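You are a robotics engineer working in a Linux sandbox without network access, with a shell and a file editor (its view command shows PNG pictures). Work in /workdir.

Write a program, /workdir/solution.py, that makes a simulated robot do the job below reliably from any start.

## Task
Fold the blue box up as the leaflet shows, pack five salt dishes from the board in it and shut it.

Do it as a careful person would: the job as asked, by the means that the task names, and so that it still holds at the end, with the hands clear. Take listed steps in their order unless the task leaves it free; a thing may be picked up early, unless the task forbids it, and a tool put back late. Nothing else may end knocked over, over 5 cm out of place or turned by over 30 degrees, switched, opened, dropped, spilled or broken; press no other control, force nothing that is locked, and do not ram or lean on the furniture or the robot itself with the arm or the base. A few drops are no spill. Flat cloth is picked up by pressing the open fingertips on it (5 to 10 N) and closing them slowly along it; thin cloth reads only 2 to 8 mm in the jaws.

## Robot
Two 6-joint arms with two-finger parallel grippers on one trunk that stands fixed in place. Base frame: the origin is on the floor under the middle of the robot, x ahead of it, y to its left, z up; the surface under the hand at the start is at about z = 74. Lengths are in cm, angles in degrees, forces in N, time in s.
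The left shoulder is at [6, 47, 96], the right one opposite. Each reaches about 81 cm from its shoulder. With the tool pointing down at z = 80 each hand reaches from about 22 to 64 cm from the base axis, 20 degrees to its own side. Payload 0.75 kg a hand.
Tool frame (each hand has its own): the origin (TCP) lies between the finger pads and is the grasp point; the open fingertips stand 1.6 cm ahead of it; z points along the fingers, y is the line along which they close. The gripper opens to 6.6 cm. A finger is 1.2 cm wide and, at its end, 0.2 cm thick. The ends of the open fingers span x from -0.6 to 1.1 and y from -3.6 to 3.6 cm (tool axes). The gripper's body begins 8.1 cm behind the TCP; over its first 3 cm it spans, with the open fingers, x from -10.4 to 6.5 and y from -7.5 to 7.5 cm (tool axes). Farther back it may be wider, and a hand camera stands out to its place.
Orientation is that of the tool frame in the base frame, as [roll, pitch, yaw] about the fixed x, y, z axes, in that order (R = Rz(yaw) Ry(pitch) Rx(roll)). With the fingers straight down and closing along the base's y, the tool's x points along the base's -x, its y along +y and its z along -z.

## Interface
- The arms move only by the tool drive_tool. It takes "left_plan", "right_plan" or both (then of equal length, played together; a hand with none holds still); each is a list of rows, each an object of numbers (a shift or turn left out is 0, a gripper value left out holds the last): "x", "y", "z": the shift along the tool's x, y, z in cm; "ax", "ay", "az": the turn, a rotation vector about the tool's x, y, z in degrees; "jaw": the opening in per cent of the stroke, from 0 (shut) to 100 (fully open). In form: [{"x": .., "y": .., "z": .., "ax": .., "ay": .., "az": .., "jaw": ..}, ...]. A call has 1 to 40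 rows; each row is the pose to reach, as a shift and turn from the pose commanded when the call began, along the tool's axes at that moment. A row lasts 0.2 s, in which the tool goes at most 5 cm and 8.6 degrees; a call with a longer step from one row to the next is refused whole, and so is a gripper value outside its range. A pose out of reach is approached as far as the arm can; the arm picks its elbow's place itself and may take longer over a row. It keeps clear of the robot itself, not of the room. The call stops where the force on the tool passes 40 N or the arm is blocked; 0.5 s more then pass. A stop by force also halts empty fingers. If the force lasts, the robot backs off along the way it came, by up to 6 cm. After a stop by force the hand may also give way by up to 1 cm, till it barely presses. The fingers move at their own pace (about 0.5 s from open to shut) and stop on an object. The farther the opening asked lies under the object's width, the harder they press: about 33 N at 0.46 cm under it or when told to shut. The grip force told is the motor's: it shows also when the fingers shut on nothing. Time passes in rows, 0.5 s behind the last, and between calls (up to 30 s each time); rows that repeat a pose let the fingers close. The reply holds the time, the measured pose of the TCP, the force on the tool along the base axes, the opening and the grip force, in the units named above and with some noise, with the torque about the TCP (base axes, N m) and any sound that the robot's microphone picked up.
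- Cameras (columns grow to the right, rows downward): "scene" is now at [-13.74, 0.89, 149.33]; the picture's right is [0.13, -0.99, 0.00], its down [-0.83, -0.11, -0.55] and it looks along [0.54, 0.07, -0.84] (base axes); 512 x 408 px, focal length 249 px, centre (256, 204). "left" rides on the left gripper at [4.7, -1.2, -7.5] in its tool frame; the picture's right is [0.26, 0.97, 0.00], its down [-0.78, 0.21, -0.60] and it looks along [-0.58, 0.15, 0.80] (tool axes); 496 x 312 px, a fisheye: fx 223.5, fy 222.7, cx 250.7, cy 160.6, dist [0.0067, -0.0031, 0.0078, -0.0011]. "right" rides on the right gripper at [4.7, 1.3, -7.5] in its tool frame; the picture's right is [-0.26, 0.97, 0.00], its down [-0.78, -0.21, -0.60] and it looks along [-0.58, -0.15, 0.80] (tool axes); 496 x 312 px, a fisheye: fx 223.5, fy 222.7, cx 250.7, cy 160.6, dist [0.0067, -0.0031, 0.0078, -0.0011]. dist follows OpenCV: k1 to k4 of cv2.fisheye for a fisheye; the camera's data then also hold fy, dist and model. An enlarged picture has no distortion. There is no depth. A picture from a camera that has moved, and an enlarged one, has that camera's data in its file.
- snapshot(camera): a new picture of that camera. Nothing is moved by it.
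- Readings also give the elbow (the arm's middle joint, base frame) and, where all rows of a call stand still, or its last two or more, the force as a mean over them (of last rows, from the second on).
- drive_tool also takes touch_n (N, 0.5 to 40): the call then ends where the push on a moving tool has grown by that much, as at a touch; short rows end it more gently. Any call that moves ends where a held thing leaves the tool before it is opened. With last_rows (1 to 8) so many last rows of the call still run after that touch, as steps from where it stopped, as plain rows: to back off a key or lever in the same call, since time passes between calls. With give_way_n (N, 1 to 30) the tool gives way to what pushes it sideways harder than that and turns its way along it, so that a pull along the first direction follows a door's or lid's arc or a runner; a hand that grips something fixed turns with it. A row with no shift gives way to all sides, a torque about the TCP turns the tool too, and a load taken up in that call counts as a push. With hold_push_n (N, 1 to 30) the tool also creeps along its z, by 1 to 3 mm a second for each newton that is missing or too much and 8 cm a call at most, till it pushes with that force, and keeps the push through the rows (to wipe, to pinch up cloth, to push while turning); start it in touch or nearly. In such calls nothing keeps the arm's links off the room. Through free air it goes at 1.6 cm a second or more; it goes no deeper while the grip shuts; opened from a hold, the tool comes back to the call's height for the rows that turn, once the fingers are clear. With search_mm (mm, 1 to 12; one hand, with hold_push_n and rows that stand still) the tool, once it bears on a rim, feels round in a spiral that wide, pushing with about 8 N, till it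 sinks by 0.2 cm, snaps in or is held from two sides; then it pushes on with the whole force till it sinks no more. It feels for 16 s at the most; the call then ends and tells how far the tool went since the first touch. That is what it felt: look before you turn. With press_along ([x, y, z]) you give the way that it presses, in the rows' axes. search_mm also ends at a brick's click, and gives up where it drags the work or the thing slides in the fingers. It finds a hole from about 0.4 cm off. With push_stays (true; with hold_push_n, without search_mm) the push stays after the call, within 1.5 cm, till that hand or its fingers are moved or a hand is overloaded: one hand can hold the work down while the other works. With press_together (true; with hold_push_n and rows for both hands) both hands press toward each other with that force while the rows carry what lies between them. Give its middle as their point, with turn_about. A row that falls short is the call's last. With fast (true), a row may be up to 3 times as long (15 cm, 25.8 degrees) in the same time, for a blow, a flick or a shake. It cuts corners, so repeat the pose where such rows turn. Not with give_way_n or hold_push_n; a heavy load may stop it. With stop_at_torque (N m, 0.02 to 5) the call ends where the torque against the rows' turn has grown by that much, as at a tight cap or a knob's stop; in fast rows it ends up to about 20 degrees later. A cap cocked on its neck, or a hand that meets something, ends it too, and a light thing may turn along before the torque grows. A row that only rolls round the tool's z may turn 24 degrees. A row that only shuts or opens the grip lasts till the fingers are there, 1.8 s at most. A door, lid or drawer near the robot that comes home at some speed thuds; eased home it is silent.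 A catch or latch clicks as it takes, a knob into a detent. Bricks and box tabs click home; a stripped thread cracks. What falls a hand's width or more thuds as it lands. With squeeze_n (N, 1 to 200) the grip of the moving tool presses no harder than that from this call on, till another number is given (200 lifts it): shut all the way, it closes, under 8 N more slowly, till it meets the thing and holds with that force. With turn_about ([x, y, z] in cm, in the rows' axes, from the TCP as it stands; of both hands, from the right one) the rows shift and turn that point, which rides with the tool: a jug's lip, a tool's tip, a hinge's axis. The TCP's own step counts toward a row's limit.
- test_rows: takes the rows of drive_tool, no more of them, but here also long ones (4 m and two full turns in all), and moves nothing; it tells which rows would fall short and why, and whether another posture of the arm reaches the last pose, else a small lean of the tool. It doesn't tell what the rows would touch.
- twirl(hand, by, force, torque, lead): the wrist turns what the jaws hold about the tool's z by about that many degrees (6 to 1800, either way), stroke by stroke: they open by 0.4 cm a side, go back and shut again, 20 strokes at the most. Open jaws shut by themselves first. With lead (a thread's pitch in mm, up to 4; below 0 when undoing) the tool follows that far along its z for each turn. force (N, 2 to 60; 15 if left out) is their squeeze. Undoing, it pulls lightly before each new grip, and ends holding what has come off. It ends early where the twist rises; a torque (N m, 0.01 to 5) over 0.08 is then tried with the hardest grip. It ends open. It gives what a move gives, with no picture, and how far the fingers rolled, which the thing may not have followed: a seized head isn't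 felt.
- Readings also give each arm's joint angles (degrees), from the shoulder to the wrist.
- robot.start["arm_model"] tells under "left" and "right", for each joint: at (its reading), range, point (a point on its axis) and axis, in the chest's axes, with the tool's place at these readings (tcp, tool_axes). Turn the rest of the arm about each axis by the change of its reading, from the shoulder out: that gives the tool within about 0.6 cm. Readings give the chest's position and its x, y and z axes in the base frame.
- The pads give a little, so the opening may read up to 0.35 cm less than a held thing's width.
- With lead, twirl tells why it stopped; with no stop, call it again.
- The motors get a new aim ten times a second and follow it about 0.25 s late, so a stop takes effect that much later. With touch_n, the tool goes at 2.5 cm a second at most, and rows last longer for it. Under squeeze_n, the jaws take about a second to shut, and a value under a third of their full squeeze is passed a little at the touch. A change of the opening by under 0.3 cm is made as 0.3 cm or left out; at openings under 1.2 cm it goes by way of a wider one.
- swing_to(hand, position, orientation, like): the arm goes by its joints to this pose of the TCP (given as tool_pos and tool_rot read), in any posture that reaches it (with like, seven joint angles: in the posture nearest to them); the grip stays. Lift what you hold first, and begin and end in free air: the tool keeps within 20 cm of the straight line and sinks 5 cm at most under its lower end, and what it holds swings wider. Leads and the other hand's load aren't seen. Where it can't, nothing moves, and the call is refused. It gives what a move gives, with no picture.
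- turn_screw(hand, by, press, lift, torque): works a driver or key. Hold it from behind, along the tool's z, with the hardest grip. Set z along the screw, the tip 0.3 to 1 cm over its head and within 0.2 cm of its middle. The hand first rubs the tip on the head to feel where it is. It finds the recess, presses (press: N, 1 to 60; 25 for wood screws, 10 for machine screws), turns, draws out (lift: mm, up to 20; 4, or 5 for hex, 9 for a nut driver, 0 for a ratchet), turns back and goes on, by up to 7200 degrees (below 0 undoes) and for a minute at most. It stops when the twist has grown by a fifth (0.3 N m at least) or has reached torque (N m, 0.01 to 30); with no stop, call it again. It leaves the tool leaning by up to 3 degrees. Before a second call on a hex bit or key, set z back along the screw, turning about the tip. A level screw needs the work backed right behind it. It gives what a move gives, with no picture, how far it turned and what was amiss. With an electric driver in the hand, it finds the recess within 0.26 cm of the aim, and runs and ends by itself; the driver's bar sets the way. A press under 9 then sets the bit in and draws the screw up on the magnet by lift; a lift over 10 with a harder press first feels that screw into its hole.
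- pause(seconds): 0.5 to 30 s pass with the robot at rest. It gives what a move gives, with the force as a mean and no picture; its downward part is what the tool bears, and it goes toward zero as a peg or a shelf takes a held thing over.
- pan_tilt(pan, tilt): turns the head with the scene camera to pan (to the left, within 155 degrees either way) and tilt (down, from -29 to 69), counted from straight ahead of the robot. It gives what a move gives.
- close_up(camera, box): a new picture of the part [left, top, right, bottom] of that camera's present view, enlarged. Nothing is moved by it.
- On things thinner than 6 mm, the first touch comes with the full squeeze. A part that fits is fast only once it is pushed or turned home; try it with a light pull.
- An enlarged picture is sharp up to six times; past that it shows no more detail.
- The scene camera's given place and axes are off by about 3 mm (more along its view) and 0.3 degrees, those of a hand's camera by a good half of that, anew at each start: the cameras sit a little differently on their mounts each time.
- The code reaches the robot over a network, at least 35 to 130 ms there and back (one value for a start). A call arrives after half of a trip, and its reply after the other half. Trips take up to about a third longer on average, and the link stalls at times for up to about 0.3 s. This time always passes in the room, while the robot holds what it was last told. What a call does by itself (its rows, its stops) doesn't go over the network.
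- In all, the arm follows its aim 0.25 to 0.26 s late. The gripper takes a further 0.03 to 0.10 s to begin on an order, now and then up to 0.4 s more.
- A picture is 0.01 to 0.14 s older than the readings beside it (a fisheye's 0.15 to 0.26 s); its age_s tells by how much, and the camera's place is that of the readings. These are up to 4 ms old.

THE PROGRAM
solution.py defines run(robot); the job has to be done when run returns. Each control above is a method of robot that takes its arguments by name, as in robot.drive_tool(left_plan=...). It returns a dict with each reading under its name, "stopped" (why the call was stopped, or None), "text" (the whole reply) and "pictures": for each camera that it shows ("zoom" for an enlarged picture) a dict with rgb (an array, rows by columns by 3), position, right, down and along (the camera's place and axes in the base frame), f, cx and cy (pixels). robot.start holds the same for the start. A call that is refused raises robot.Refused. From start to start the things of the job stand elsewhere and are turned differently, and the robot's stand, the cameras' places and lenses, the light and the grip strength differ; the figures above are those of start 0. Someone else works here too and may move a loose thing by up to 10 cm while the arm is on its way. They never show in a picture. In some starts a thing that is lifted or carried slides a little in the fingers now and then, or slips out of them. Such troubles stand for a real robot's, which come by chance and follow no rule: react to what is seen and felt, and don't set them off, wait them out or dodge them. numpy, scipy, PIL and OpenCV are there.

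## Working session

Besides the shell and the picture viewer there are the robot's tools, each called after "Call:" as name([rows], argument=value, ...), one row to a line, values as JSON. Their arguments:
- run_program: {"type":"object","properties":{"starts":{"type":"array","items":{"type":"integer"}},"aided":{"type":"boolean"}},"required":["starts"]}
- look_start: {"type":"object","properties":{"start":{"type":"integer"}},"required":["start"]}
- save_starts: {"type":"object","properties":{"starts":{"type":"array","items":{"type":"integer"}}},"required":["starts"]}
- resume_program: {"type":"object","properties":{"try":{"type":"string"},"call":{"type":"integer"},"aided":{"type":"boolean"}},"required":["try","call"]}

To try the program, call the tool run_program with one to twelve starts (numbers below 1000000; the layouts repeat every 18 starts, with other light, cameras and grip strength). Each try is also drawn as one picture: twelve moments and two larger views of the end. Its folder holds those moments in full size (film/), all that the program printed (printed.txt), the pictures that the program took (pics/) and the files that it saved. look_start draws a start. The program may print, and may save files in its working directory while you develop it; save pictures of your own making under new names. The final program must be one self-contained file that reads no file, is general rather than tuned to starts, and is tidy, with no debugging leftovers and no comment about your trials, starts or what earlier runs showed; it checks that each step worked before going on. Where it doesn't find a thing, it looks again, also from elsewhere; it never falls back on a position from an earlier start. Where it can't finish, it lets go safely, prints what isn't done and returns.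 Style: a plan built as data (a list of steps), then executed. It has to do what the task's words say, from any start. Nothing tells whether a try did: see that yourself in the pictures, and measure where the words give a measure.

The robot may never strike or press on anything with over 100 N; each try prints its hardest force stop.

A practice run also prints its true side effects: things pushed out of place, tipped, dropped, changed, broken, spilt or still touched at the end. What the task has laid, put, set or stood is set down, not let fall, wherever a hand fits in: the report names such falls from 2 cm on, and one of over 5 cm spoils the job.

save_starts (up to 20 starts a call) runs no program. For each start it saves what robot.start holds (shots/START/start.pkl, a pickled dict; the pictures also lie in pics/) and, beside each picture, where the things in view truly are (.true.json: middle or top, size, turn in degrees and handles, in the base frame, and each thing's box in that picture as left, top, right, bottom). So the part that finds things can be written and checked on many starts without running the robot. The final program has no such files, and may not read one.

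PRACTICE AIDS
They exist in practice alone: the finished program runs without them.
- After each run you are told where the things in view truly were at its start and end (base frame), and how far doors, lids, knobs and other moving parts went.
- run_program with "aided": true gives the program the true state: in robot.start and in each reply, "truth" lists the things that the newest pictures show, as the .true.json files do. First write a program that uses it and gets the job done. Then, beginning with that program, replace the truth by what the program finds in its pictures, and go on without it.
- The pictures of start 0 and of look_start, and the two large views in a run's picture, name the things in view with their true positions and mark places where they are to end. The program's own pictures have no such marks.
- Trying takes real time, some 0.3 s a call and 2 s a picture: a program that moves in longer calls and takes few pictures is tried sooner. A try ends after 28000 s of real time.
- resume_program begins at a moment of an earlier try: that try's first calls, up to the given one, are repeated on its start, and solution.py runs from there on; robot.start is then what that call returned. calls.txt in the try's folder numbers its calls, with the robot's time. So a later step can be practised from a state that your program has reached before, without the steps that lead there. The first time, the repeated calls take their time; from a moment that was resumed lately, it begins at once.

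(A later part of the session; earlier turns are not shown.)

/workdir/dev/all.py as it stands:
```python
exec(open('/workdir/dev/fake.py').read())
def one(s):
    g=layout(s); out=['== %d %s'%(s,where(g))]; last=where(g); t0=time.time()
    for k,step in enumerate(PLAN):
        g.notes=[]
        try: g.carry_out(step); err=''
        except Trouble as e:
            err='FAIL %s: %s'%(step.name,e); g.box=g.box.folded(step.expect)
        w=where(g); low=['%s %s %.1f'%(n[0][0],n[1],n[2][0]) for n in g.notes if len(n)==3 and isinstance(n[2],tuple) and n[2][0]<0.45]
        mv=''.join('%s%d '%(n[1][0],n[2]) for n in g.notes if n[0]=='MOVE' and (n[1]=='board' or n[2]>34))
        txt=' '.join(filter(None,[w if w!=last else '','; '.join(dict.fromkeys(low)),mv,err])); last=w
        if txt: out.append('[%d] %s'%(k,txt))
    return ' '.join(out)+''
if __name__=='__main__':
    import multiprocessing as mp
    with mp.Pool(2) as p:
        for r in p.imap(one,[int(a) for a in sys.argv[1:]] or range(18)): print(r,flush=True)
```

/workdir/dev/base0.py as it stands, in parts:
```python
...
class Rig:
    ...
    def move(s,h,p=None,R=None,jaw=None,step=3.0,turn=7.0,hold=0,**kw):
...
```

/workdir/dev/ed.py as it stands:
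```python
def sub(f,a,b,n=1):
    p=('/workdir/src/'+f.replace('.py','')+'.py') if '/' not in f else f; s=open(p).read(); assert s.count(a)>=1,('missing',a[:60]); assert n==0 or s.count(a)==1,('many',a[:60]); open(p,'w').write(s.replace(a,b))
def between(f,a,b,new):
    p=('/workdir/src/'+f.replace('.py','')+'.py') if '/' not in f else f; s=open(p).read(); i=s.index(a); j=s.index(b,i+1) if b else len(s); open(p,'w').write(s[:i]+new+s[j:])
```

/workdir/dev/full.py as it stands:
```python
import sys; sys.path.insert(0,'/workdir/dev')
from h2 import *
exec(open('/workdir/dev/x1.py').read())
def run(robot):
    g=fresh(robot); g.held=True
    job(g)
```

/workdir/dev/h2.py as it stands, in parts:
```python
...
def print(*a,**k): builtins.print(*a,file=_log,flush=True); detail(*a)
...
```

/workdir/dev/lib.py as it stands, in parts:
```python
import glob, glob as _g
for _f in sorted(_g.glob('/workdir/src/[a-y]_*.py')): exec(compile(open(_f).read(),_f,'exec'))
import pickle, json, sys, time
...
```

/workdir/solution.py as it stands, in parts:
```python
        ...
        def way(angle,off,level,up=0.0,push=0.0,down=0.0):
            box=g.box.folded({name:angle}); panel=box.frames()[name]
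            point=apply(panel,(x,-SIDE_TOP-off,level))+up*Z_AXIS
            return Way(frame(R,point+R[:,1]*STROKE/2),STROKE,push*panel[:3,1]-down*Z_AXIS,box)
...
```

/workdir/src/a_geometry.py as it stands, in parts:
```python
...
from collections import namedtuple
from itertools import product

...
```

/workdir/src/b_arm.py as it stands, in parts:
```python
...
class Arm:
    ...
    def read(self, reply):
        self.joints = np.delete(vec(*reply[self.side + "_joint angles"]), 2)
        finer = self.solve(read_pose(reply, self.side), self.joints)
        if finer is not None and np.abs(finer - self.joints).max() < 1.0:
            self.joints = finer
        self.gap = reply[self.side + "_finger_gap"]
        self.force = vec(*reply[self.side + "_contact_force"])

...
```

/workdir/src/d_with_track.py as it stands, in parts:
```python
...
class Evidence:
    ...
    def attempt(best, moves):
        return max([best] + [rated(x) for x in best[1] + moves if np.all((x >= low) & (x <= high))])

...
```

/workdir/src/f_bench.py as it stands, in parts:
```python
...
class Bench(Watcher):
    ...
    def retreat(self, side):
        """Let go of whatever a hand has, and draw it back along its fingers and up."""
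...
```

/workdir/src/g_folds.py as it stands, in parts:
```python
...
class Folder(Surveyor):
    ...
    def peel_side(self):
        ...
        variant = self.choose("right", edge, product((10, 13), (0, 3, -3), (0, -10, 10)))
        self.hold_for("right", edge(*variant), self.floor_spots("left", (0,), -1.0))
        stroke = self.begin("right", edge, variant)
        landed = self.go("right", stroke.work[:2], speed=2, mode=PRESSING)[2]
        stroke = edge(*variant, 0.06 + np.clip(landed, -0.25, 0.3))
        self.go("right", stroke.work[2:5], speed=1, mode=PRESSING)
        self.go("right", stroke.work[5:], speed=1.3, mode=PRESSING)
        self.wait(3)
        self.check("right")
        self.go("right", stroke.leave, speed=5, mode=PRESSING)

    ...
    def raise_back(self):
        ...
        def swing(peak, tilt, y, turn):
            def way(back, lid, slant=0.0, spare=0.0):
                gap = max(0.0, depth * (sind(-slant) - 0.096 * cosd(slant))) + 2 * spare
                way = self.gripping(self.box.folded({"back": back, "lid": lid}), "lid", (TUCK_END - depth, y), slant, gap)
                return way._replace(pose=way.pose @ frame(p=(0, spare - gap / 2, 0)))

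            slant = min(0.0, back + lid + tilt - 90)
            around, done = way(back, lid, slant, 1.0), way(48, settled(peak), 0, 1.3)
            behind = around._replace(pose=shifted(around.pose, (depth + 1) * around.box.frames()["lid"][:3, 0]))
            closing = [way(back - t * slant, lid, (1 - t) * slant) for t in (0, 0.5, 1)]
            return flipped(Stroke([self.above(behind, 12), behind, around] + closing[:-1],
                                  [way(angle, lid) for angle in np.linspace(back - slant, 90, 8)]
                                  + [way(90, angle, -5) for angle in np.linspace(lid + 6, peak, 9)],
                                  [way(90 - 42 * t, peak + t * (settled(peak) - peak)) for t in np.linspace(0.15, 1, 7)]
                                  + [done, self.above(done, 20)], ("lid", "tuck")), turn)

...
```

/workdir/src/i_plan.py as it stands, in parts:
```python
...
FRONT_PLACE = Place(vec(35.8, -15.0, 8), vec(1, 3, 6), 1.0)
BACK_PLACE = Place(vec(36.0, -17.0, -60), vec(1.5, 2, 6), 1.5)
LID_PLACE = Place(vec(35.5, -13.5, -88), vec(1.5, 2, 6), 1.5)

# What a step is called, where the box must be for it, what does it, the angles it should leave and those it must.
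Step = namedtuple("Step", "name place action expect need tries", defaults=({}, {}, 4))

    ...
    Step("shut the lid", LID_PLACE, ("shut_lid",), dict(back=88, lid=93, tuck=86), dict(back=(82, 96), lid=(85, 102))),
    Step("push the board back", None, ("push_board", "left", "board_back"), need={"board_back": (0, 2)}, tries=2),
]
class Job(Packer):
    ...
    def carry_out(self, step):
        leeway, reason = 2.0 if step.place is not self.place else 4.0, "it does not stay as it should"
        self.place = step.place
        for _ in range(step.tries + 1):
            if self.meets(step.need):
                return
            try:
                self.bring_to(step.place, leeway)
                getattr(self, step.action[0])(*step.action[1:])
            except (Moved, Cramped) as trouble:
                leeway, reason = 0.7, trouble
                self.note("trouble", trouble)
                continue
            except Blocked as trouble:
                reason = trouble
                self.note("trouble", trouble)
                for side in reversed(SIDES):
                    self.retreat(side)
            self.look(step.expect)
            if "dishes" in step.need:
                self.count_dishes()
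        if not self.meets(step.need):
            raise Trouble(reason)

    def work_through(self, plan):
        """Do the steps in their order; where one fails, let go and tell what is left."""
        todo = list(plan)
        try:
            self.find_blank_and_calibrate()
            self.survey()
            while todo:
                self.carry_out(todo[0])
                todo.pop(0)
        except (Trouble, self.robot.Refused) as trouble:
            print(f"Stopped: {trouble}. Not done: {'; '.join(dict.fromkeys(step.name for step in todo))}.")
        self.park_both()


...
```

```bash
cd /workdir; cat > /tmp/e.py <<'E'
exec(open('/workdir/dev/ed.py').read())
sub('g_folds','''            closing = [way(back - t * slant, lid, (1 - t) * slant) for t in (0, 0.5, 1)]
''','')
sub('g_folds','''behind, around] + closing[:-1],''','''behind, around],''')
sub('i_plan','Place(vec(36.0, -17.0, -60), vec(1.5, 2, 6), 1.5)','Place(vec(35.5, -20.5, -66), vec(2, 3, 4), 1.5)')
sub('i_plan','''# What a step is called, where the box must be for it, what does it, the angles it should leave and those it must.
Step = namedtuple("Step", "name place action expect need tries", defaults=({}, {}, 4))''','''# What a step is called, where the box must be for it, what does it, the angles it should leave, the measures it must,
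# how often it is tried again, and whether it is done even when the job has been given up.
Step = namedtuple("Step", "name place action expect need tries tidying", defaults=({}, {}, 4, False))''')
sub('i_plan','''need={"board_back": (0, 2)}, tries=2),''','''need={"board_back": (0, 2)}, tidying=True),''')
between('i_plan','    def work_through(','def run(','''    def attempt(self, name, action, *arguments):
        """Whether something could be done; if not, the hands let go and the reason is told."""
        try:
            action(*arguments)
            return True
        except (Trouble, self.robot.Refused) as trouble:
            print(f"Could not {name}: {trouble}.")
        for side in reversed(SIDES):
            with suppress(Trouble, self.robot.Refused):
                self.retreat(side)
        return False

    def work_through(self, plan):
        """Do the steps in their order. Once one has failed, only tidy up, and tell what is left."""
        if not (self.attempt("find the box", self.find_blank_and_calibrate) and self.attempt("find the dishes", self.survey)):
            return print("Nothing is done.")
        undone = []
        for step in plan:
            if (undone and not step.tidying) or not self.attempt(step.name, self.carry_out, step):
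                undone.append(step.name)
        self.attempt("take the hands away", self.park_both)
        print("Not done: " + "; ".join(undone) if undone else "The box is folded, packed and shut.")


''')
sub('a_geometry','from itertools','from contextlib import suppress\nfrom itertools')
E
python3 /tmp/e.py; cat > dev/build.py <<'E'
"""builds /workdir/solution.py from src, without the hooks"""
import glob,re
text='\n\n\n'.join(open(f).read().strip('\n') for f in sorted(glob.glob('/workdir/src/[a-y]_*.py')))+'\n'
text=re.sub(r'    def (note|check)\(self.*\n        pass\n\n','',text)
text=re.sub(r'(?m)^ *self\.(note|check)\(.*\)\n','',text)
head=open('/workdir/src/head.txt').read()
compile(head+text,'s','exec'); assert 'self.note' not in text and 'self.check' not in text
open('/workdir/solution.py','w').write(head+text); print(len((head+text).split('\n')),'lines')
E
cat > src/head.txt <<'E'
"""Fold the blue box as its leaflet shows, pack the five salt dishes in it and shut it.

The flat blank is found in the scene camera's picture and serves to calibrate the cameras and the joints.
A model of the box, with an angle for each crease, is then fitted to new pictures before and after every move.
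PLAN, at the end of this file, lists the steps with the angles that each must leave; a step is repeated until they show.
"""
E
python3 dev/build.py; export OMP_NUM_THREADS=1 OPENBLAS_NUM_THREADS=1; time python3 dev/all.py; cp dev/full.py solution.py
```

```text
2129 lines
== 0 (29.3 -13.0 -12) [1] (34.0 -17.0 -12) [3] (35.0 -17.0 2) [10] (35.8 -14.0 8) [14] (35.5 -20.5 -66) [15] (35.5 -13.5 -88)
== 1 (31.0 -17.6 9) [1] (34.0 -17.0 9) [10] (35.8 -15.0 8) [14] (35.5 -20.5 -66) [15] (35.5 -13.5 -88) [21] l put 0.4
== 2 (36.1 -12.8 14) [1] (34.0 -17.0 14) [3] (35.0 -17.0 2) [10] (35.8 -15.0 8) [14] (35.5 -20.5 -66) [15] (35.5 -13.5 -88) [18] r41 
== 3 (32.8 -27.5 19) [0] b8  [1] (33.0 -18.5 19) [3] (35.0 -17.0 2) [14] (35.5 -20.5 -66) [15] (35.5 -13.5 -88) [24] b8 
== 4 (42.7 -26.0 13) [0] b8  [1] (34.0 -19.0 13) [3] (35.0 -17.0 2) [14] (35.5 -20.5 -66) [15] (35.5 -13.5 -88) [24] b7 
== 5 (34.4 -12.7 21) [1] (34.0 -17.0 21) [3] (35.0 -17.0 2) [10] (35.8 -15.0 8) [14] (35.5 -20.5 -66) [15] (35.5 -13.5 -88)
== 6 (30.4 -13.4 -2) [1] (34.0 -17.0 -2) [10] (35.8 -16.5 8) [14] (35.5 -20.5 -66) [15] (35.5 -13.5 -88)
== 7 (38.5 -24.3 -15) [0] b3  [1] (34.0 -17.0 -15) [3] (35.0 -17.0 2) [14] (35.5 -20.5 -66) [15] (35.5 -13.5 -88) [19] r41  [24] b3 
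== 8 (35.4 -13.8 4) [1] (34.0 -17.0 4) [10] (35.8 -15.0 8) [14] (35.5 -20.5 -66) [15] (35.5 -13.5 -88) [18] r take 0.4
== 9 (32.1 -18.4 -25) [0] b3  [3] (34.5 -17.0 2) [14] (35.5 -20.5 -66) [15] (35.5 -13.5 -88) [19] r41  [24] b3 
== 10 (33.1 -27.0 -20) [0] b5  [1] (33.0 -20.0 -20) [3] (35.0 -19.5 -2) [10] l pin 0.4 [12] l holder 0.4 [14] (35.5 -20.5 -66) [15] (35.5 -13.5 -88) [24] b4 
== 11 (37.2 -20.8 -8) [1] (34.0 -17.0 -8) [3] (35.0 -17.0 2) [14] (35.5 -20.5 -66) [15] (35.5 -13.5 -88) [21] l put 0.4
== 12 (34.4 -23.1 -29) [0] b3  [1] (34.0 -19.0 -29) [3] (35.0 -17.0 2) [4] l overbend 0.2 [14] (35.5 -20.5 -66) [15] (35.5 -13.5 -88) [24] b3 
== 13 (32.9 -14.4 28) [1] (34.0 -17.0 28) [3] (34.5 -17.0 2) [10] (34.8 -14.0 8) [14] (35.5 -20.5 -66) [15] (35.5 -13.5 -88)
== 14 (39.1 -23.1 -7) [0] b4  [1] (34.0 -17.0 -7) [3] (35.0 -17.0 2) [14] (35.5 -20.5 -66) [15] (35.5 -13.5 -88) [19] r41  [24] b4 
== 15 (37.0 -18.2 -15) [1] (34.0 -18.0 -15) [3] (35.0 -17.5 2) [10] (35.8 -15.0 8) [14] (35.5 -20.5 -66) [15] (35.5 -13.5 -88)
== 16 (32.9 -14.2 -13) [1] (33.5 -17.0 -13) [3] (33.0 -16.5 -2) [10] (33.8 -11.0 0) l pin 0.3 [14] (35.0 -20.5 -66) [15] (35.5 -13.5 -88) [19] r41 
== 17 (32.8 -13.0 -15) [1] (34.0 -17.0 -15) [3] (35.0 -17.0 2) [10] (35.8 -15.0 8) [14] (35.5 -20.5 -66) [15] (35.5 -13.5 -88) [18] l take 0.4 [19] l take 0.4 [20] l take 0.4
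real	2m0.309s
user	3m45.558s
sys	0m0.263s
```

Call:
run_program(starts=[0,13,21,4,16,28], aided=true)

```text
start 0: the program ran to its end; ended at 1524 s after 803 calls; force stops 1, the hardest at 42 N; side effects: none; picture: runs/094_start0/film.png
truly, at the start (base frame, cm): blue box middle [29.3, -13.0, 74.1], turned -102.0 degrees; salt dish middle [41.1, 11.5, 76.4], turned -103.0 degrees; blue box inside top [29.5, -13.1, 74.3], turned -102.0 degrees; salt dish middle [31.0, 21.6, 76.4], turned -103.0 degrees; salt dish middle [46.6, 18.1, 76.4], turned -103.0 degrees; salt dish middle [33.3, 13.3, 76.4], turned -103.0 degrees; salt dish middle [38.8, 19.8, 76.4], turned -103.0 degrees; board middle [38.0, 16.1, 74.6], turned -103.0 degrees; blue box left side middle [32.3, 1.8, 74.1], turned to 0.0 degrees (shut 90.0, open 0.0); blue box left front ear middle [24.3, 3.4, 74.1], turned to 0.0 degrees (shut 90.0, open 0.0); blue box left back ear middle [40.2, 0.1, 74.1], turned to 0.0 degrees (shut 90.0, open 0.0); blue box front wall middle [21.3, -11.4, 74.1], turned to -0.0 degrees (shut 90.0, open 0.0); blue box wall top middle [19.1, -10.9, 74.1], turned to -0.0 degrees (shut 90.0, open 0.0); blue box inner wall middle [16.9, -10.5, 74.1], turned to -0.0 degrees (shut 90.0, open 0.0); blue box back wall middle [37.2, -14.7, 74.1], turned to -0.0 degrees (shut 90.0, open 0.0); blue box left lid wing middle [47.8, -2.5, 74.1], turned to 0.0 degrees (shut 90.0, open 0.0)
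truly, at the end (base frame, cm): blue box middle [36.1, -14.5, 74.1], turned -177.0 degrees; salt dish middle [44.2, -16.7, 75.5], turned 170.0 degrees; blue box inside top [36.1, -14.7, 74.3], turned -177.0 degrees; salt dish middle [36.2, -16.8, 75.5], turned -95.0 degrees; salt dish middle [28.1, -17.4, 75.5], turned -171.0 degrees; salt dish middle [40.2, -12.1, 75.5], turned -105.0 degrees; salt dish middle [31.9, -12.0, 75.5], turned -154.0 degrees; orange t-shirt middle [56.4, 43.2, 77.2], its own corners (two of the hem, then the upper outer ends) [[55.9, 51.1, 74.1], [56.8, 43.9, 74.1], [46.6, 38.3, 74.1], [64.1, 48.7, 74.1]], the middle of its top edge [54.2, 34.8, 74.5], 21% lying open; blue box lid middle [36.5, -22.0, 82.8], turned to 48.6 degrees (shut 90.0, open 0.0); blue box lid flap middle [36.4, -19.5, 88.7], turned to 66.8 degrees (shut 90.0, open 0.0); blue box right lid wing middle [23.8, -21.3, 82.8], turned to 88.9 degrees (shut 90.0, open 0.0); blue box back wall middle [36.5, -21.9, 75.7], turned to 52.1 degrees (shut 90.0, open 0.0); blue box left lid wing middle [49.2, -19.9, 82.8], turned to 87.8 degrees (shut 90.0, open 0.0); blue box right back ear middle [25.6, -21.0, 76.0], turned to 88.3 degrees (shut 90.0, open 0.0); blue box left back ear middle [47.4, -19.9, 76.1], turned to 87.0 degrees (shut 90.0, open 0.0); board middle [38.0, 16.1, 74.6], turned -103.0 degrees
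truly, parts that move: blue box left side turns from 90 (shut) to 0 (open) degrees: 0 at the start, -0.1 to 159.2 on the way, 90.5 at the end; blue box left front ear turns from 90 (shut) to 0 (open) degrees: 0 at the start, -74.5 to 140.1 on the way, 89.5 at the end; blue box left back ear turns from 90 (shut) to 0 (open) degrees: 0 at the start, -74.4 to 145.5 on the way, 87 at the end; blue box front wall turns from 90 (shut) to 0 (open) degrees: -0 at the start, -0.1 to 90.7 on the way, 89.2 at the end; blue box wall top turns from 90 (shut) to 0 (open) degrees: -0 at the start, -1 to 98.4 on the way, 86.5 at the end; blue box inner wall turns from 90 (shut) to 0 (open) degrees: -0 at the start, -0.7 to 110.3 on the way, 92.4 at the end; blue box back wall turns from 90 (shut) to 0 (open) degrees: -0 at the start, -0.6 to 90.7 on the way, 52.1 at the end; blue box left lid wing turns from 90 (shut) to 0 (open) degrees: 0 at the start, -0.8 to 149 on the way, 87.8 at the end

start 13: the program ran to its end; ended at 1275 s after 663 calls; force stops 1, the hardest at 40 N; side effects: none; picture: runs/094_start13/film.png
truly, at the start (base frame, cm): blue box middle [32.9, -14.4, 74.1], turned -62.0 degrees; salt dish middle [43.1, 25.3, 76.4], turned -86.0 degrees; blue box inside top [33.1, -14.3, 74.3], turned -62.0 degrees; salt dish middle [51.1, 25.9, 76.4], turned -86.0 degrees; salt dish middle [39.7, 17.5, 76.4], turned -86.0 degrees; salt dish middle [47.6, 18.0, 76.4], turned -86.0 degrees; salt dish middle [35.2, 24.8, 76.4], turned -86.0 degrees; blue box back wall middle [40.1, -10.6, 74.1], turned to -0.0 degrees (shut 90.0, open 0.0); blue box left side middle [25.8, -1.1, 74.1], turned to 0.0 degrees (shut 90.0, open 0.0); blue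 box left back ear middle [32.9, 2.7, 74.1], turned to 0.0 degrees (shut 90.0, open 0.0); blue box lid middle [46.8, -7.0, 74.1], turned to -0.0 degrees (shut 90.0, open 0.0); blue box front wall middle [25.7, -18.2, 74.1], turned to -0.0 degrees (shut 90.0, open 0.0); blue box left lid wing middle [40.4, 5.6, 74.1], turned to 0.0 degrees (shut 90.0, open 0.0); blue box wall top middle [23.7, -19.3, 74.1], turned to -0.0 degrees (shut 90.0, open 0.0); blue box left front ear middle [18.5, -5.0, 74.1], turned to 0.0 degrees (shut 90.0, open 0.0); blue box inner wall middle [21.8, -20.4, 74.1], turned to 0.0 degrees (shut 90.0, open 0.0)
truly, at the end (base frame, cm): blue box middle [35.5, -13.3, 74.1], turned 174.0 degrees; orange t-shirt middle [56.4, 48.2, 77.2], its own corners (two of the hem, then the upper outer ends) [[55.9, 56.1, 74.1], [56.9, 48.9, 74.1], [46.6, 43.2, 74.1], [64.1, 53.7, 74.1]], the middle of its top edge [54.2, 39.8, 74.5], 21% lying open; blue box back wall middle [34.9, -19.6, 76.1], turned to 86.2 degrees (shut 90.0, open 0.0); board middle [43.4, 21.6, 74.6], turned -86.0 degrees; blue box lid middle [35.4, -14.1, 78.6], turned to 88.5 degrees (shut 90.0, open 0.0); blue box left side middle [48.6, -14.7, 76.1], turned to 89.5 degrees (shut 90.0, open 0.0); blue box right lid wing middle [22.9, -12.5, 77.2], turned to 91.7 degrees (shut 90.0, open 0.0); blue box right side middle [22.5, -12.0, 76.1], turned to 91.5 degrees (shut 90.0, open 0.0); blue box lid flap middle [36.0, -8.4, 77.5], turned to 89.0 degrees (shut 90.0, open 0.0); blue box wall top middle [36.1, -7.5, 78.1], turned to 87.2 degrees (shut 90.0, open 0.0); blue box inner wall middle [36.1, -7.9, 76.2], turned to 91.8 degrees (shut 90.0, open 0.0); blue box front wall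 middle [36.1, -7.2, 76.1], turned to 89.2 degrees (shut 90.0, open 0.0)
truly, parts that move: blue box back wall turns from 90 (shut) to 0 (open) degrees: -0 at the start, -0.3 to 90.8 on the way, 86.2 at the end; blue box left side turns from 90 (shut) to 0 (open) degrees: 0 at the start, -0.1 to 151 on the way, 89.5 at the end; blue box left back ear turns from 90 (shut) to 0 (open) degrees: 0 at the start, -47.2 to 142.3 on the way, 89.2 at the end; blue box lid turns from 90 (shut) to 0 (open) degrees: -0 at the start, -0.1 to 90 on the way, 88.5 at the end; blue box front wall turns from 90 (shut) to 0 (open) degrees: -0 at the start, -0 to 90.8 on the way, 89.2 at the end; blue box left lid wing turns from 90 (shut) to 0 (open) degrees: 0 at the start, 0 to 157.2 on the way, 92.9 at the end; blue box wall top turns from 90 (shut) to 0 (open) degrees: -0 at the start, -0 to 98.7 on the way, 87.2 at the end; blue box left front ear turns from 90 (shut) to 0 (open) degrees: 0 at the start, -47.2 to 147.7 on the way, 89.5 at the end

start 21: the program ran to its end; ended at 1551 s after 783 calls; force stops 3, the hardest at 40 N; side effects: none; picture: runs/094_start21/film.png
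truly, at the start (base frame, cm): blue box middle [32.8, -27.5, 74.1], turned -71.0 degrees; salt dish middle [31.7, 6.1, 76.4], turned 66.0 degrees; blue box inside top [32.9, -27.4, 74.3], turned -71.0 degrees; salt dish middle [45.8, 8.2, 76.4], turned 66.0 degrees; salt dish middle [46.4, -0.4, 76.4], turned 66.0 degrees; salt dish middle [38.4, 11.4, 76.4], turned 66.0 degrees; salt dish middle [39.1, 2.9, 76.4], turned 66.0 degrees; board middle [40.6, 6.3, 74.6], turned 66.0 degrees; blue box left back ear middle [35.6, -10.6, 74.1], turned to 0.0 degrees (shut 90.0, open 0.0); blue box left lid wing middle [43.4, -9.0, 74.1], turned to 0.0 degrees (shut 90.0, open 0.0); blue box back wall middle [40.5, -24.9, 74.1], turned to -0.0 degrees (shut 90.0, open 0.0); blue box left side middle [27.9, -13.2, 74.1], turned to 0.0 degrees (shut 90.0, open 0.0); blue box front wall middle [25.1, -30.1, 74.1], turned to -0.0 degrees (shut 90.0, open 0.0); blue box lid middle [47.7, -22.4, 74.1], turned to -0.0 degrees (shut 90.0, open 0.0); blue box wall top middle [22.9, -30.8, 74.1], turned to -0.0 degrees (shut 90.0, open 0.0); blue box left front ear middle [20.1, -15.8, 74.1], turned to 0.0 degrees (shut 90.0, open 0.0)
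truly, at the end (base frame, cm): blue box middle [39.0, -14.8, 74.1], turned -160.0 degrees; salt dish middle [46.8, -13.7, 75.5], turned -6.0 degrees; blue box inside top [39.1, -15.0, 74.3], turned -160.0 degrees; salt dish middle [39.6, -16.9, 75.5], turned 39.0 degrees; salt dish middle [30.6, -14.3, 75.5], turned 35.0 degrees; salt dish middle [42.0, -10.3, 75.5], turned 64.0 degrees; salt dish middle [34.5, -12.9, 75.5], turned 37.0 degrees; blue box right lid wing middle [29.0, -24.5, 82.6], turned to 89.0 degrees (shut 90.0, open 0.0); blue box lid middle [41.4, -21.5, 82.7], turned to 52.2 degrees (shut 90.0, open 0.0); orange t-shirt middle [56.4, 33.2, 77.2], its own corners (two of the hem, then the upper outer ends) [[55.9, 41.1, 74.1], [56.8, 33.9, 74.1], [46.6, 28.3, 74.1], [64.1, 38.7, 74.1]], the middle of its top edge [54.2, 24.8, 74.5], 21% lying open; blue box lid flap middle [40.4, -18.8, 88.6], turned to 58.4 degrees (shut 90.0, open 0.0); blue box right back ear middle [30.8, -24.0, 76.0], turned to 89.5 degrees (shut 90.0, open 0.0); blue box back wall middle [41.5, -21.8, 75.7], turned to 52.4 degrees (shut 90.0, open 0.0); blue box right side middle [26.7, -19.3, 76.1], turned to 91.4 degrees (shut 90.0, open 0.0); blue box left lid wing middle [52.9, -15.8, 82.6], turned to 87.3 degrees (shut 90.0, open 0.0); blue box left back ear middle [51.3, -16.7, 76.1], turned to 86.8 degrees (shut 90.0, open 0.0)
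truly, parts that move: blue box left back ear turns from 90 (shut) to 0 (open) degrees: 0 at the start, -69.7 to 146.6 on the way, 86.8 at the end; blue box left lid wing turns from 90 (shut) to 0 (open) degrees: 0 at the start, -0.7 to 149.6 on the way, 87.3 at the end; blue box back wall turns from 90 (shut) to 0 (open) degrees: -0 at the start, -0.2 to 91 on the way, 52.4 at the end; blue box left side turns from 90 (shut) to 0 (open) degrees: 0 at the start, -0.1 to 157.7 on the way, 90 at the end; blue box front wall turns from 90 (shut) to 0 (open) degrees: -0 at the start, -0 to 90.8 on the way, 89.2 at the end; blue box lid turns from 90 (shut) to 0 (open) degrees: -0 at the start, -0.7 to 87.6 on the way, 52.2 at the end; blue box wall top turns from 90 (shut) to 0 (open) degrees: -0 at the start, -0 to 98.8 on the way, 86.7 at the end; blue box left front ear turns from 90 (shut) to 0 (open) degrees: 0 at the start, -69.7 to 147.1 on the way, 89.5 at the end

start 4: the program ran to its end; ended at 1382 s after 714 calls; force stops 2, the hardest at 43 N; side effects: none; picture: runs/094_start4/film.png
truly, at the start (base frame, cm): blue box middle [42.7, -26.0, 74.1], turned -77.0 degrees; salt dish middle [62.4, 6.3, 76.4], turned -91.0 degrees; blue box inside top [42.9, -25.9, 74.3], turned -77.0 degrees; salt dish middle [46.4, 6.6, 76.4], turned -91.0 degrees; salt dish middle [58.2, -1.2, 76.4], turned -91.0 degrees; salt dish middle [54.4, 6.4, 76.4], turned -91.0 degrees; salt dish middle [50.2, -1.1, 76.4], turned -91.0 degrees; blue box left front ear middle [31.4, -13.1, 74.1], turned to 0.0 degrees (shut 90.0, open 0.0); blue box left side middle [39.4, -11.2, 74.1], turned to 0.0 degrees (shut 90.0, open 0.0); blue box wall top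 middle [32.6, -28.3, 74.1], turned to -0.0 degrees (shut 90.0, open 0.0); blue box front wall middle [34.8, -27.8, 74.1], turned to -0.0 degrees (shut 90.0, open 0.0); blue box inner wall middle [30.4, -28.8, 74.1], turned to 0.0 degrees (shut 90.0, open 0.0); blue box left back ear middle [47.2, -9.5, 74.1], turned to 0.0 degrees (shut 90.0, open 0.0); blue box back wall middle [50.7, -24.2, 74.1], turned to -0.0 degrees (shut 90.0, open 0.0); blue box left lid wing middle [55.2, -8.7, 74.1], turned to 0.0 degrees (shut 90.0, open 0.0); blue box right front ear middle [38.0, -42.5, 74.1], turned to 0.0 degrees (shut 90.0, open 0.0)
truly, at the end (base frame, cm): blue box middle [36.2, -12.6, 74.1], turned -177.0 degrees; blue box inside top [36.2, -12.8, 74.3], turned -177.0 degrees; blue box back wall middle [36.5, -18.9, 76.1], turned to 86.9 degrees (shut 90.0, open 0.0); orange t-shirt middle [66.4, 33.2, 77.2], its own corners (two of the hem, then the upper outer ends) [[65.9, 41.1, 74.1], [66.9, 33.9, 74.1], [56.6, 28.2, 74.1], [74.1, 38.7, 74.1]], the middle of its top edge [64.2, 24.8, 74.5], 21% lying open; blue box lid middle [36.2, -13.4, 77.8], turned to 95.3 degrees (shut 90.0, open 0.0); blue box right lid wing middle [23.5, -13.9, 76.4], turned to 90.7 degrees (shut 90.0, open 0.0); blue box right side middle [23.1, -13.4, 76.1], turned to 91.7 degrees (shut 90.0, open 0.0); blue box left side middle [49.3, -11.9, 76.1], turned to 90.2 degrees (shut 90.0, open 0.0); blue box lid flap middle [35.9, -7.6, 76.1], turned to 84.0 degrees (shut 90.0, open 0.0); blue box wall top middle [35.8, -6.8, 78.1], turned to 88.2 degrees (shut 90.0, open 0.0); blue box inner wall middle [35.9, -7.2, 76.2], turned to 90.7 degrees (shut 90.0, open 0.0); blue box front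 wall middle [35.8, -6.5, 76.1], turned to 89.2 degrees (shut 90.0, open 0.0)
truly, parts that move: blue box left front ear turns from 90 (shut) to 0 (open) degrees: 0 at the start, -69.3 to 146.6 on the way, 89.5 at the end; blue box left side turns from 90 (shut) to 0 (open) degrees: 0 at the start, 0 to 157.6 on the way, 90.2 at the end; blue box wall top turns from 90 (shut) to 0 (open) degrees: -0 at the start, -0 to 98.6 on the way, 88.2 at the end; blue box front wall turns from 90 (shut) to 0 (open) degrees: -0 at the start, -0 to 90.7 on the way, 89.2 at the end; blue box inner wall turns from 90 (shut) to 0 (open) degrees: 0 at the start, 0 to 110.5 on the way, 90.7 at the end; blue box left back ear turns from 90 (shut) to 0 (open) degrees: 0 at the start, -69.3 to 149 on the way, 89.3 at the end; blue box back wall turns from 90 (shut) to 0 (open) degrees: -0 at the start, -0.5 to 90.6 on the way, 86.9 at the end; blue box left lid wing turns from 90 (shut) to 0 (open) degrees: 0 at the start, -0.8 to 150.1 on the way, 88.9 at the end

start 16: the program ran to its end; ended at 1490 s after 755 calls; force stops 10, the hardest at 53 N; side effects: none; picture: runs/094_start16/film.png
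truly, at the start (base frame, cm): blue box middle [32.9, -14.2, 74.1], turned -103.0 degrees; salt dish middle [33.7, 20.9, 76.4], turned -93.0 degrees; blue box inside top [33.1, -14.3, 74.3], turned -103.0 degrees; salt dish middle [41.7, 20.5, 76.4], turned -93.0 degrees; salt dish middle [45.3, 12.7, 76.4], turned -93.0 degrees; salt dish middle [37.3, 13.1, 76.4], turned -93.0 degrees; salt dish middle [49.7, 20.0, 76.4], turned -93.0 degrees; board middle [41.5, 16.7, 74.6], turned -93.0 degrees; blue box front wall middle [25.0, -12.4, 74.1], turned to -0.0 degrees (shut 90.0, open 0.0); blue box left front ear middle [28.2, 2.3, 74.1], turned to 0.0 degrees (shut 90.0, open 0.0); blue box wall top middle [22.8, -11.9, 74.1], turned to -0.0 degrees (shut 90.0, open 0.0); blue box inner wall middle [20.6, -11.4, 74.1], turned to 0.0 degrees (shut 90.0, open 0.0); blue box left side middle [36.3, 0.5, 74.1], turned to 0.0 degrees (shut 90.0, open 0.0); blue box back wall middle [40.9, -16.0, 74.1], turned to -0.0 degrees (shut 90.0, open 0.0); blue box left back ear middle [44.1, -1.3, 74.1], turned to 0.0 degrees (shut 90.0, open 0.0); blue box right front ear middle [21.6, -27.1, 74.1], turned to 0.0 degrees (shut 90.0, open 0.0)
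truly, at the end (base frame, cm): blue box middle [36.9, -12.3, 74.1], turned -176.0 degrees; salt dish middle [45.3, -14.5, 75.5], turned -155.0 degrees; blue box inside top [36.9, -12.5, 74.3], turned -176.0 degrees; salt dish middle [37.2, -15.3, 75.5], turned -160.0 degrees; salt dish middle [29.0, -15.7, 75.5], turned -166.0 degrees; salt dish middle [41.2, -10.2, 75.5], turned -166.0 degrees; salt dish middle [33.0, -11.2, 75.5], turned -147.0 degrees; orange t-shirt middle [56.4, 48.2, 77.2], its own corners (two of the hem, then the upper outer ends) [[55.9, 56.1, 74.1], [56.9, 48.9, 74.1], [46.6, 43.2, 74.1], [64.1, 53.7, 74.1]], the middle of its top edge [54.2, 39.8, 74.5], 21% lying open; blue box lid middle [37.4, -19.4, 82.7], turned to 52.2 degrees (shut 90.0, open 0.0); blue box lid flap middle [37.2, -16.6, 88.6], turned to 61.4 degrees (shut 90.0, open 0.0); blue box back wall middle [37.4, -19.7, 75.7], turned to 52.2 degrees (shut 90.0, open 0.0); blue box right lid wing middle [24.6, -18.8, 82.6], turned to 89.5 degrees (shut 90.0, open 0.0); blue box left lid wing middle [50.0, -17.2, 82.6], turned to 87.9 degrees (shut 90.0, open 0.0); blue box right back ear middle [26.5, -18.9, 76.0], turned to 88.0 degrees (shut 90.0, open 0.0); board middle [41.5, 16.7, 74.6], turned -93.0 degrees; blue box left back ear middle [48.2, -17.5, 76.1], turned to 87.4 degrees (shut 90.0, open 0.0)
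truly, parts that move: blue box front wall turns from 90 (shut) to 0 (open) degrees: -0 at the start, -0 to 90.7 on the way, 89.2 at the end; blue box left front ear turns from 90 (shut) to 0 (open) degrees: 0 at the start, -76.1 to 143.9 on the way, 89.5 at the end; blue box wall top turns from 90 (shut) to 0 (open) degrees: -0 at the start, -0 to 98.8 on the way, 89 at the end; blue box inner wall turns from 90 (shut) to 0 (open) degrees: 0 at the start, 0 to 110.5 on the way, 89.9 at the end; blue box left side turns from 90 (shut) to 0 (open) degrees: 0 at the start, -0.1 to 159.7 on the way, 90.4 at the end; blue box back wall turns from 90 (shut) to 0 (open) degrees: -0 at the start, -0.3 to 90.8 on the way, 52.2 at the end; blue box left back ear turns from 90 (shut) to 0 (open) degrees: 0 at the start, -76 to 147.3 on the way, 87.4 at the end; blue box right front ear turns from 90 (shut) to 0 (open) degrees: 0 at the start, -78.9 to 151 on the way, 89.5 at the end

start 28: the program ran to its end; ended at 1620 s after 842 calls; force stops 4, the hardest at 42 N; side effects: dish board was pushed out of place; picture: runs/094_start28/film.png
truly, at the start (base frame, cm): blue box middle [33.1, -27.0, 74.1], turned -110.0 degrees; salt dish middle [38.9, 6.9, 76.4], turned -3.0 degrees; blue box inside top [33.2, -27.1, 74.3], turned -110.0 degrees; salt dish middle [38.5, -1.1, 76.4], turned -3.0 degrees; salt dish middle [46.7, 10.5, 76.4], turned -3.0 degrees; salt dish middle [39.3, 14.9, 76.4], turned -3.0 degrees; salt dish middle [46.3, 2.5, 76.4], turned -3.0 degrees; blue box back wall middle [40.7, -29.8, 74.1], turned to -0.0 degrees (shut 90.0, open 0.0); board middle [42.7, 6.7, 74.6], turned -3.0 degrees; blue box left back ear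 middle [45.7, -15.5, 74.1], turned to 0.0 degrees (shut 90.0, open 0.0); blue box lid middle [47.9, -32.3, 74.1], turned to -0.0 degrees (shut 90.0, open 0.0); blue box left side middle [38.2, -12.8, 74.1], turned to 0.0 degrees (shut 90.0, open 0.0); blue box front wall middle [25.4, -24.3, 74.1], turned to -0.0 degrees (shut 90.0, open 0.0); blue box left lid wing middle [52.9, -19.1, 74.1], turned to 0.0 degrees (shut 90.0, open 0.0); blue box wall top middle [23.3, -23.5, 74.1], turned to -0.0 degrees (shut 90.0, open 0.0); blue box left front ear middle [30.4, -10.0, 74.1], turned to 0.0 degrees (shut 90.0, open 0.0)
truly, at the end (base frame, cm): blue box middle [36.2, -15.0, 74.1], turned -163.0 degrees; salt dish middle [43.2, -9.3, 75.5], turned 58.0 degrees; blue box inside top [36.2, -15.2, 74.3], turned -163.0 degrees; salt dish middle [35.3, -11.9, 75.5], turned -51.0 degrees; salt dish middle [27.4, -14.3, 75.5], turned -38.0 degrees; salt dish middle [39.2, -10.6, 75.5], turned -28.0 degrees; salt dish middle [31.5, -13.0, 75.5], turned -29.0 degrees; blue box right lid wing middle [25.8, -24.4, 82.7], turned to 89.4 degrees (shut 90.0, open 0.0); blue box lid middle [38.4, -22.0, 82.8], turned to 49.6 degrees (shut 90.0, open 0.0); blue box lid flap middle [37.6, -19.4, 88.6], turned to 64.5 degrees (shut 90.0, open 0.0); orange t-shirt middle [56.4, 33.2, 77.2], its own corners (two of the hem, then the upper outer ends) [[55.9, 41.1, 74.1], [56.9, 33.9, 74.1], [46.6, 28.2, 74.1], [64.1, 38.7, 74.1]], the middle of its top edge [54.2, 24.8, 74.5], 21% lying open; blue box right back ear middle [27.6, -23.8, 76.0], turned to 88.6 degrees (shut 90.0, open 0.0); blue box back wall middle [38.4, -22.0, 75.7], turned to 52.7 degrees (shut 90.0, open 0.0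); blue box right side middle [23.7, -18.9, 76.1], turned to 91.7 degrees (shut 90.0, open 0.0); blue box left lid wing middle [50.1, -16.8, 82.7], turned to 88.3 degrees (shut 90.0, open 0.0); blue box left back ear middle [48.3, -17.4, 76.0], turned to 87.4 degrees (shut 90.0, open 0.0)
truly, parts that move: blue box back wall turns from 90 (shut) to 0 (open) degrees: -0 at the start, -0.6 to 91.3 on the way, 52.7 at the end; blue box left back ear turns from 90 (shut) to 0 (open) degrees: 0 at the start, -75 to 144.4 on the way, 87.4 at the end; blue box lid turns from 90 (shut) to 0 (open) degrees: -0 at the start, -0.1 to 85 on the way, 49.6 at the end; blue box left side turns from 90 (shut) to 0 (open) degrees: 0 at the start, -0.1 to 159.4 on the way, 90.8 at the end; blue box front wall turns from 90 (shut) to 0 (open) degrees: -0 at the start, -0.1 to 90.9 on the way, 89.2 at the end; blue box left lid wing turns from 90 (shut) to 0 (open) degrees: 0 at the start, -1 to 148.5 on the way, 88.3 at the end; blue box wall top turns from 90 (shut) to 0 (open) degrees: -0 at the start, -1.2 to 99 on the way, 85.1 at the end; blue box left front ear turns from 90 (shut) to 0 (open) degrees: 0 at the start, -75.1 to 152.2 on the way, 89.5 at the end
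```

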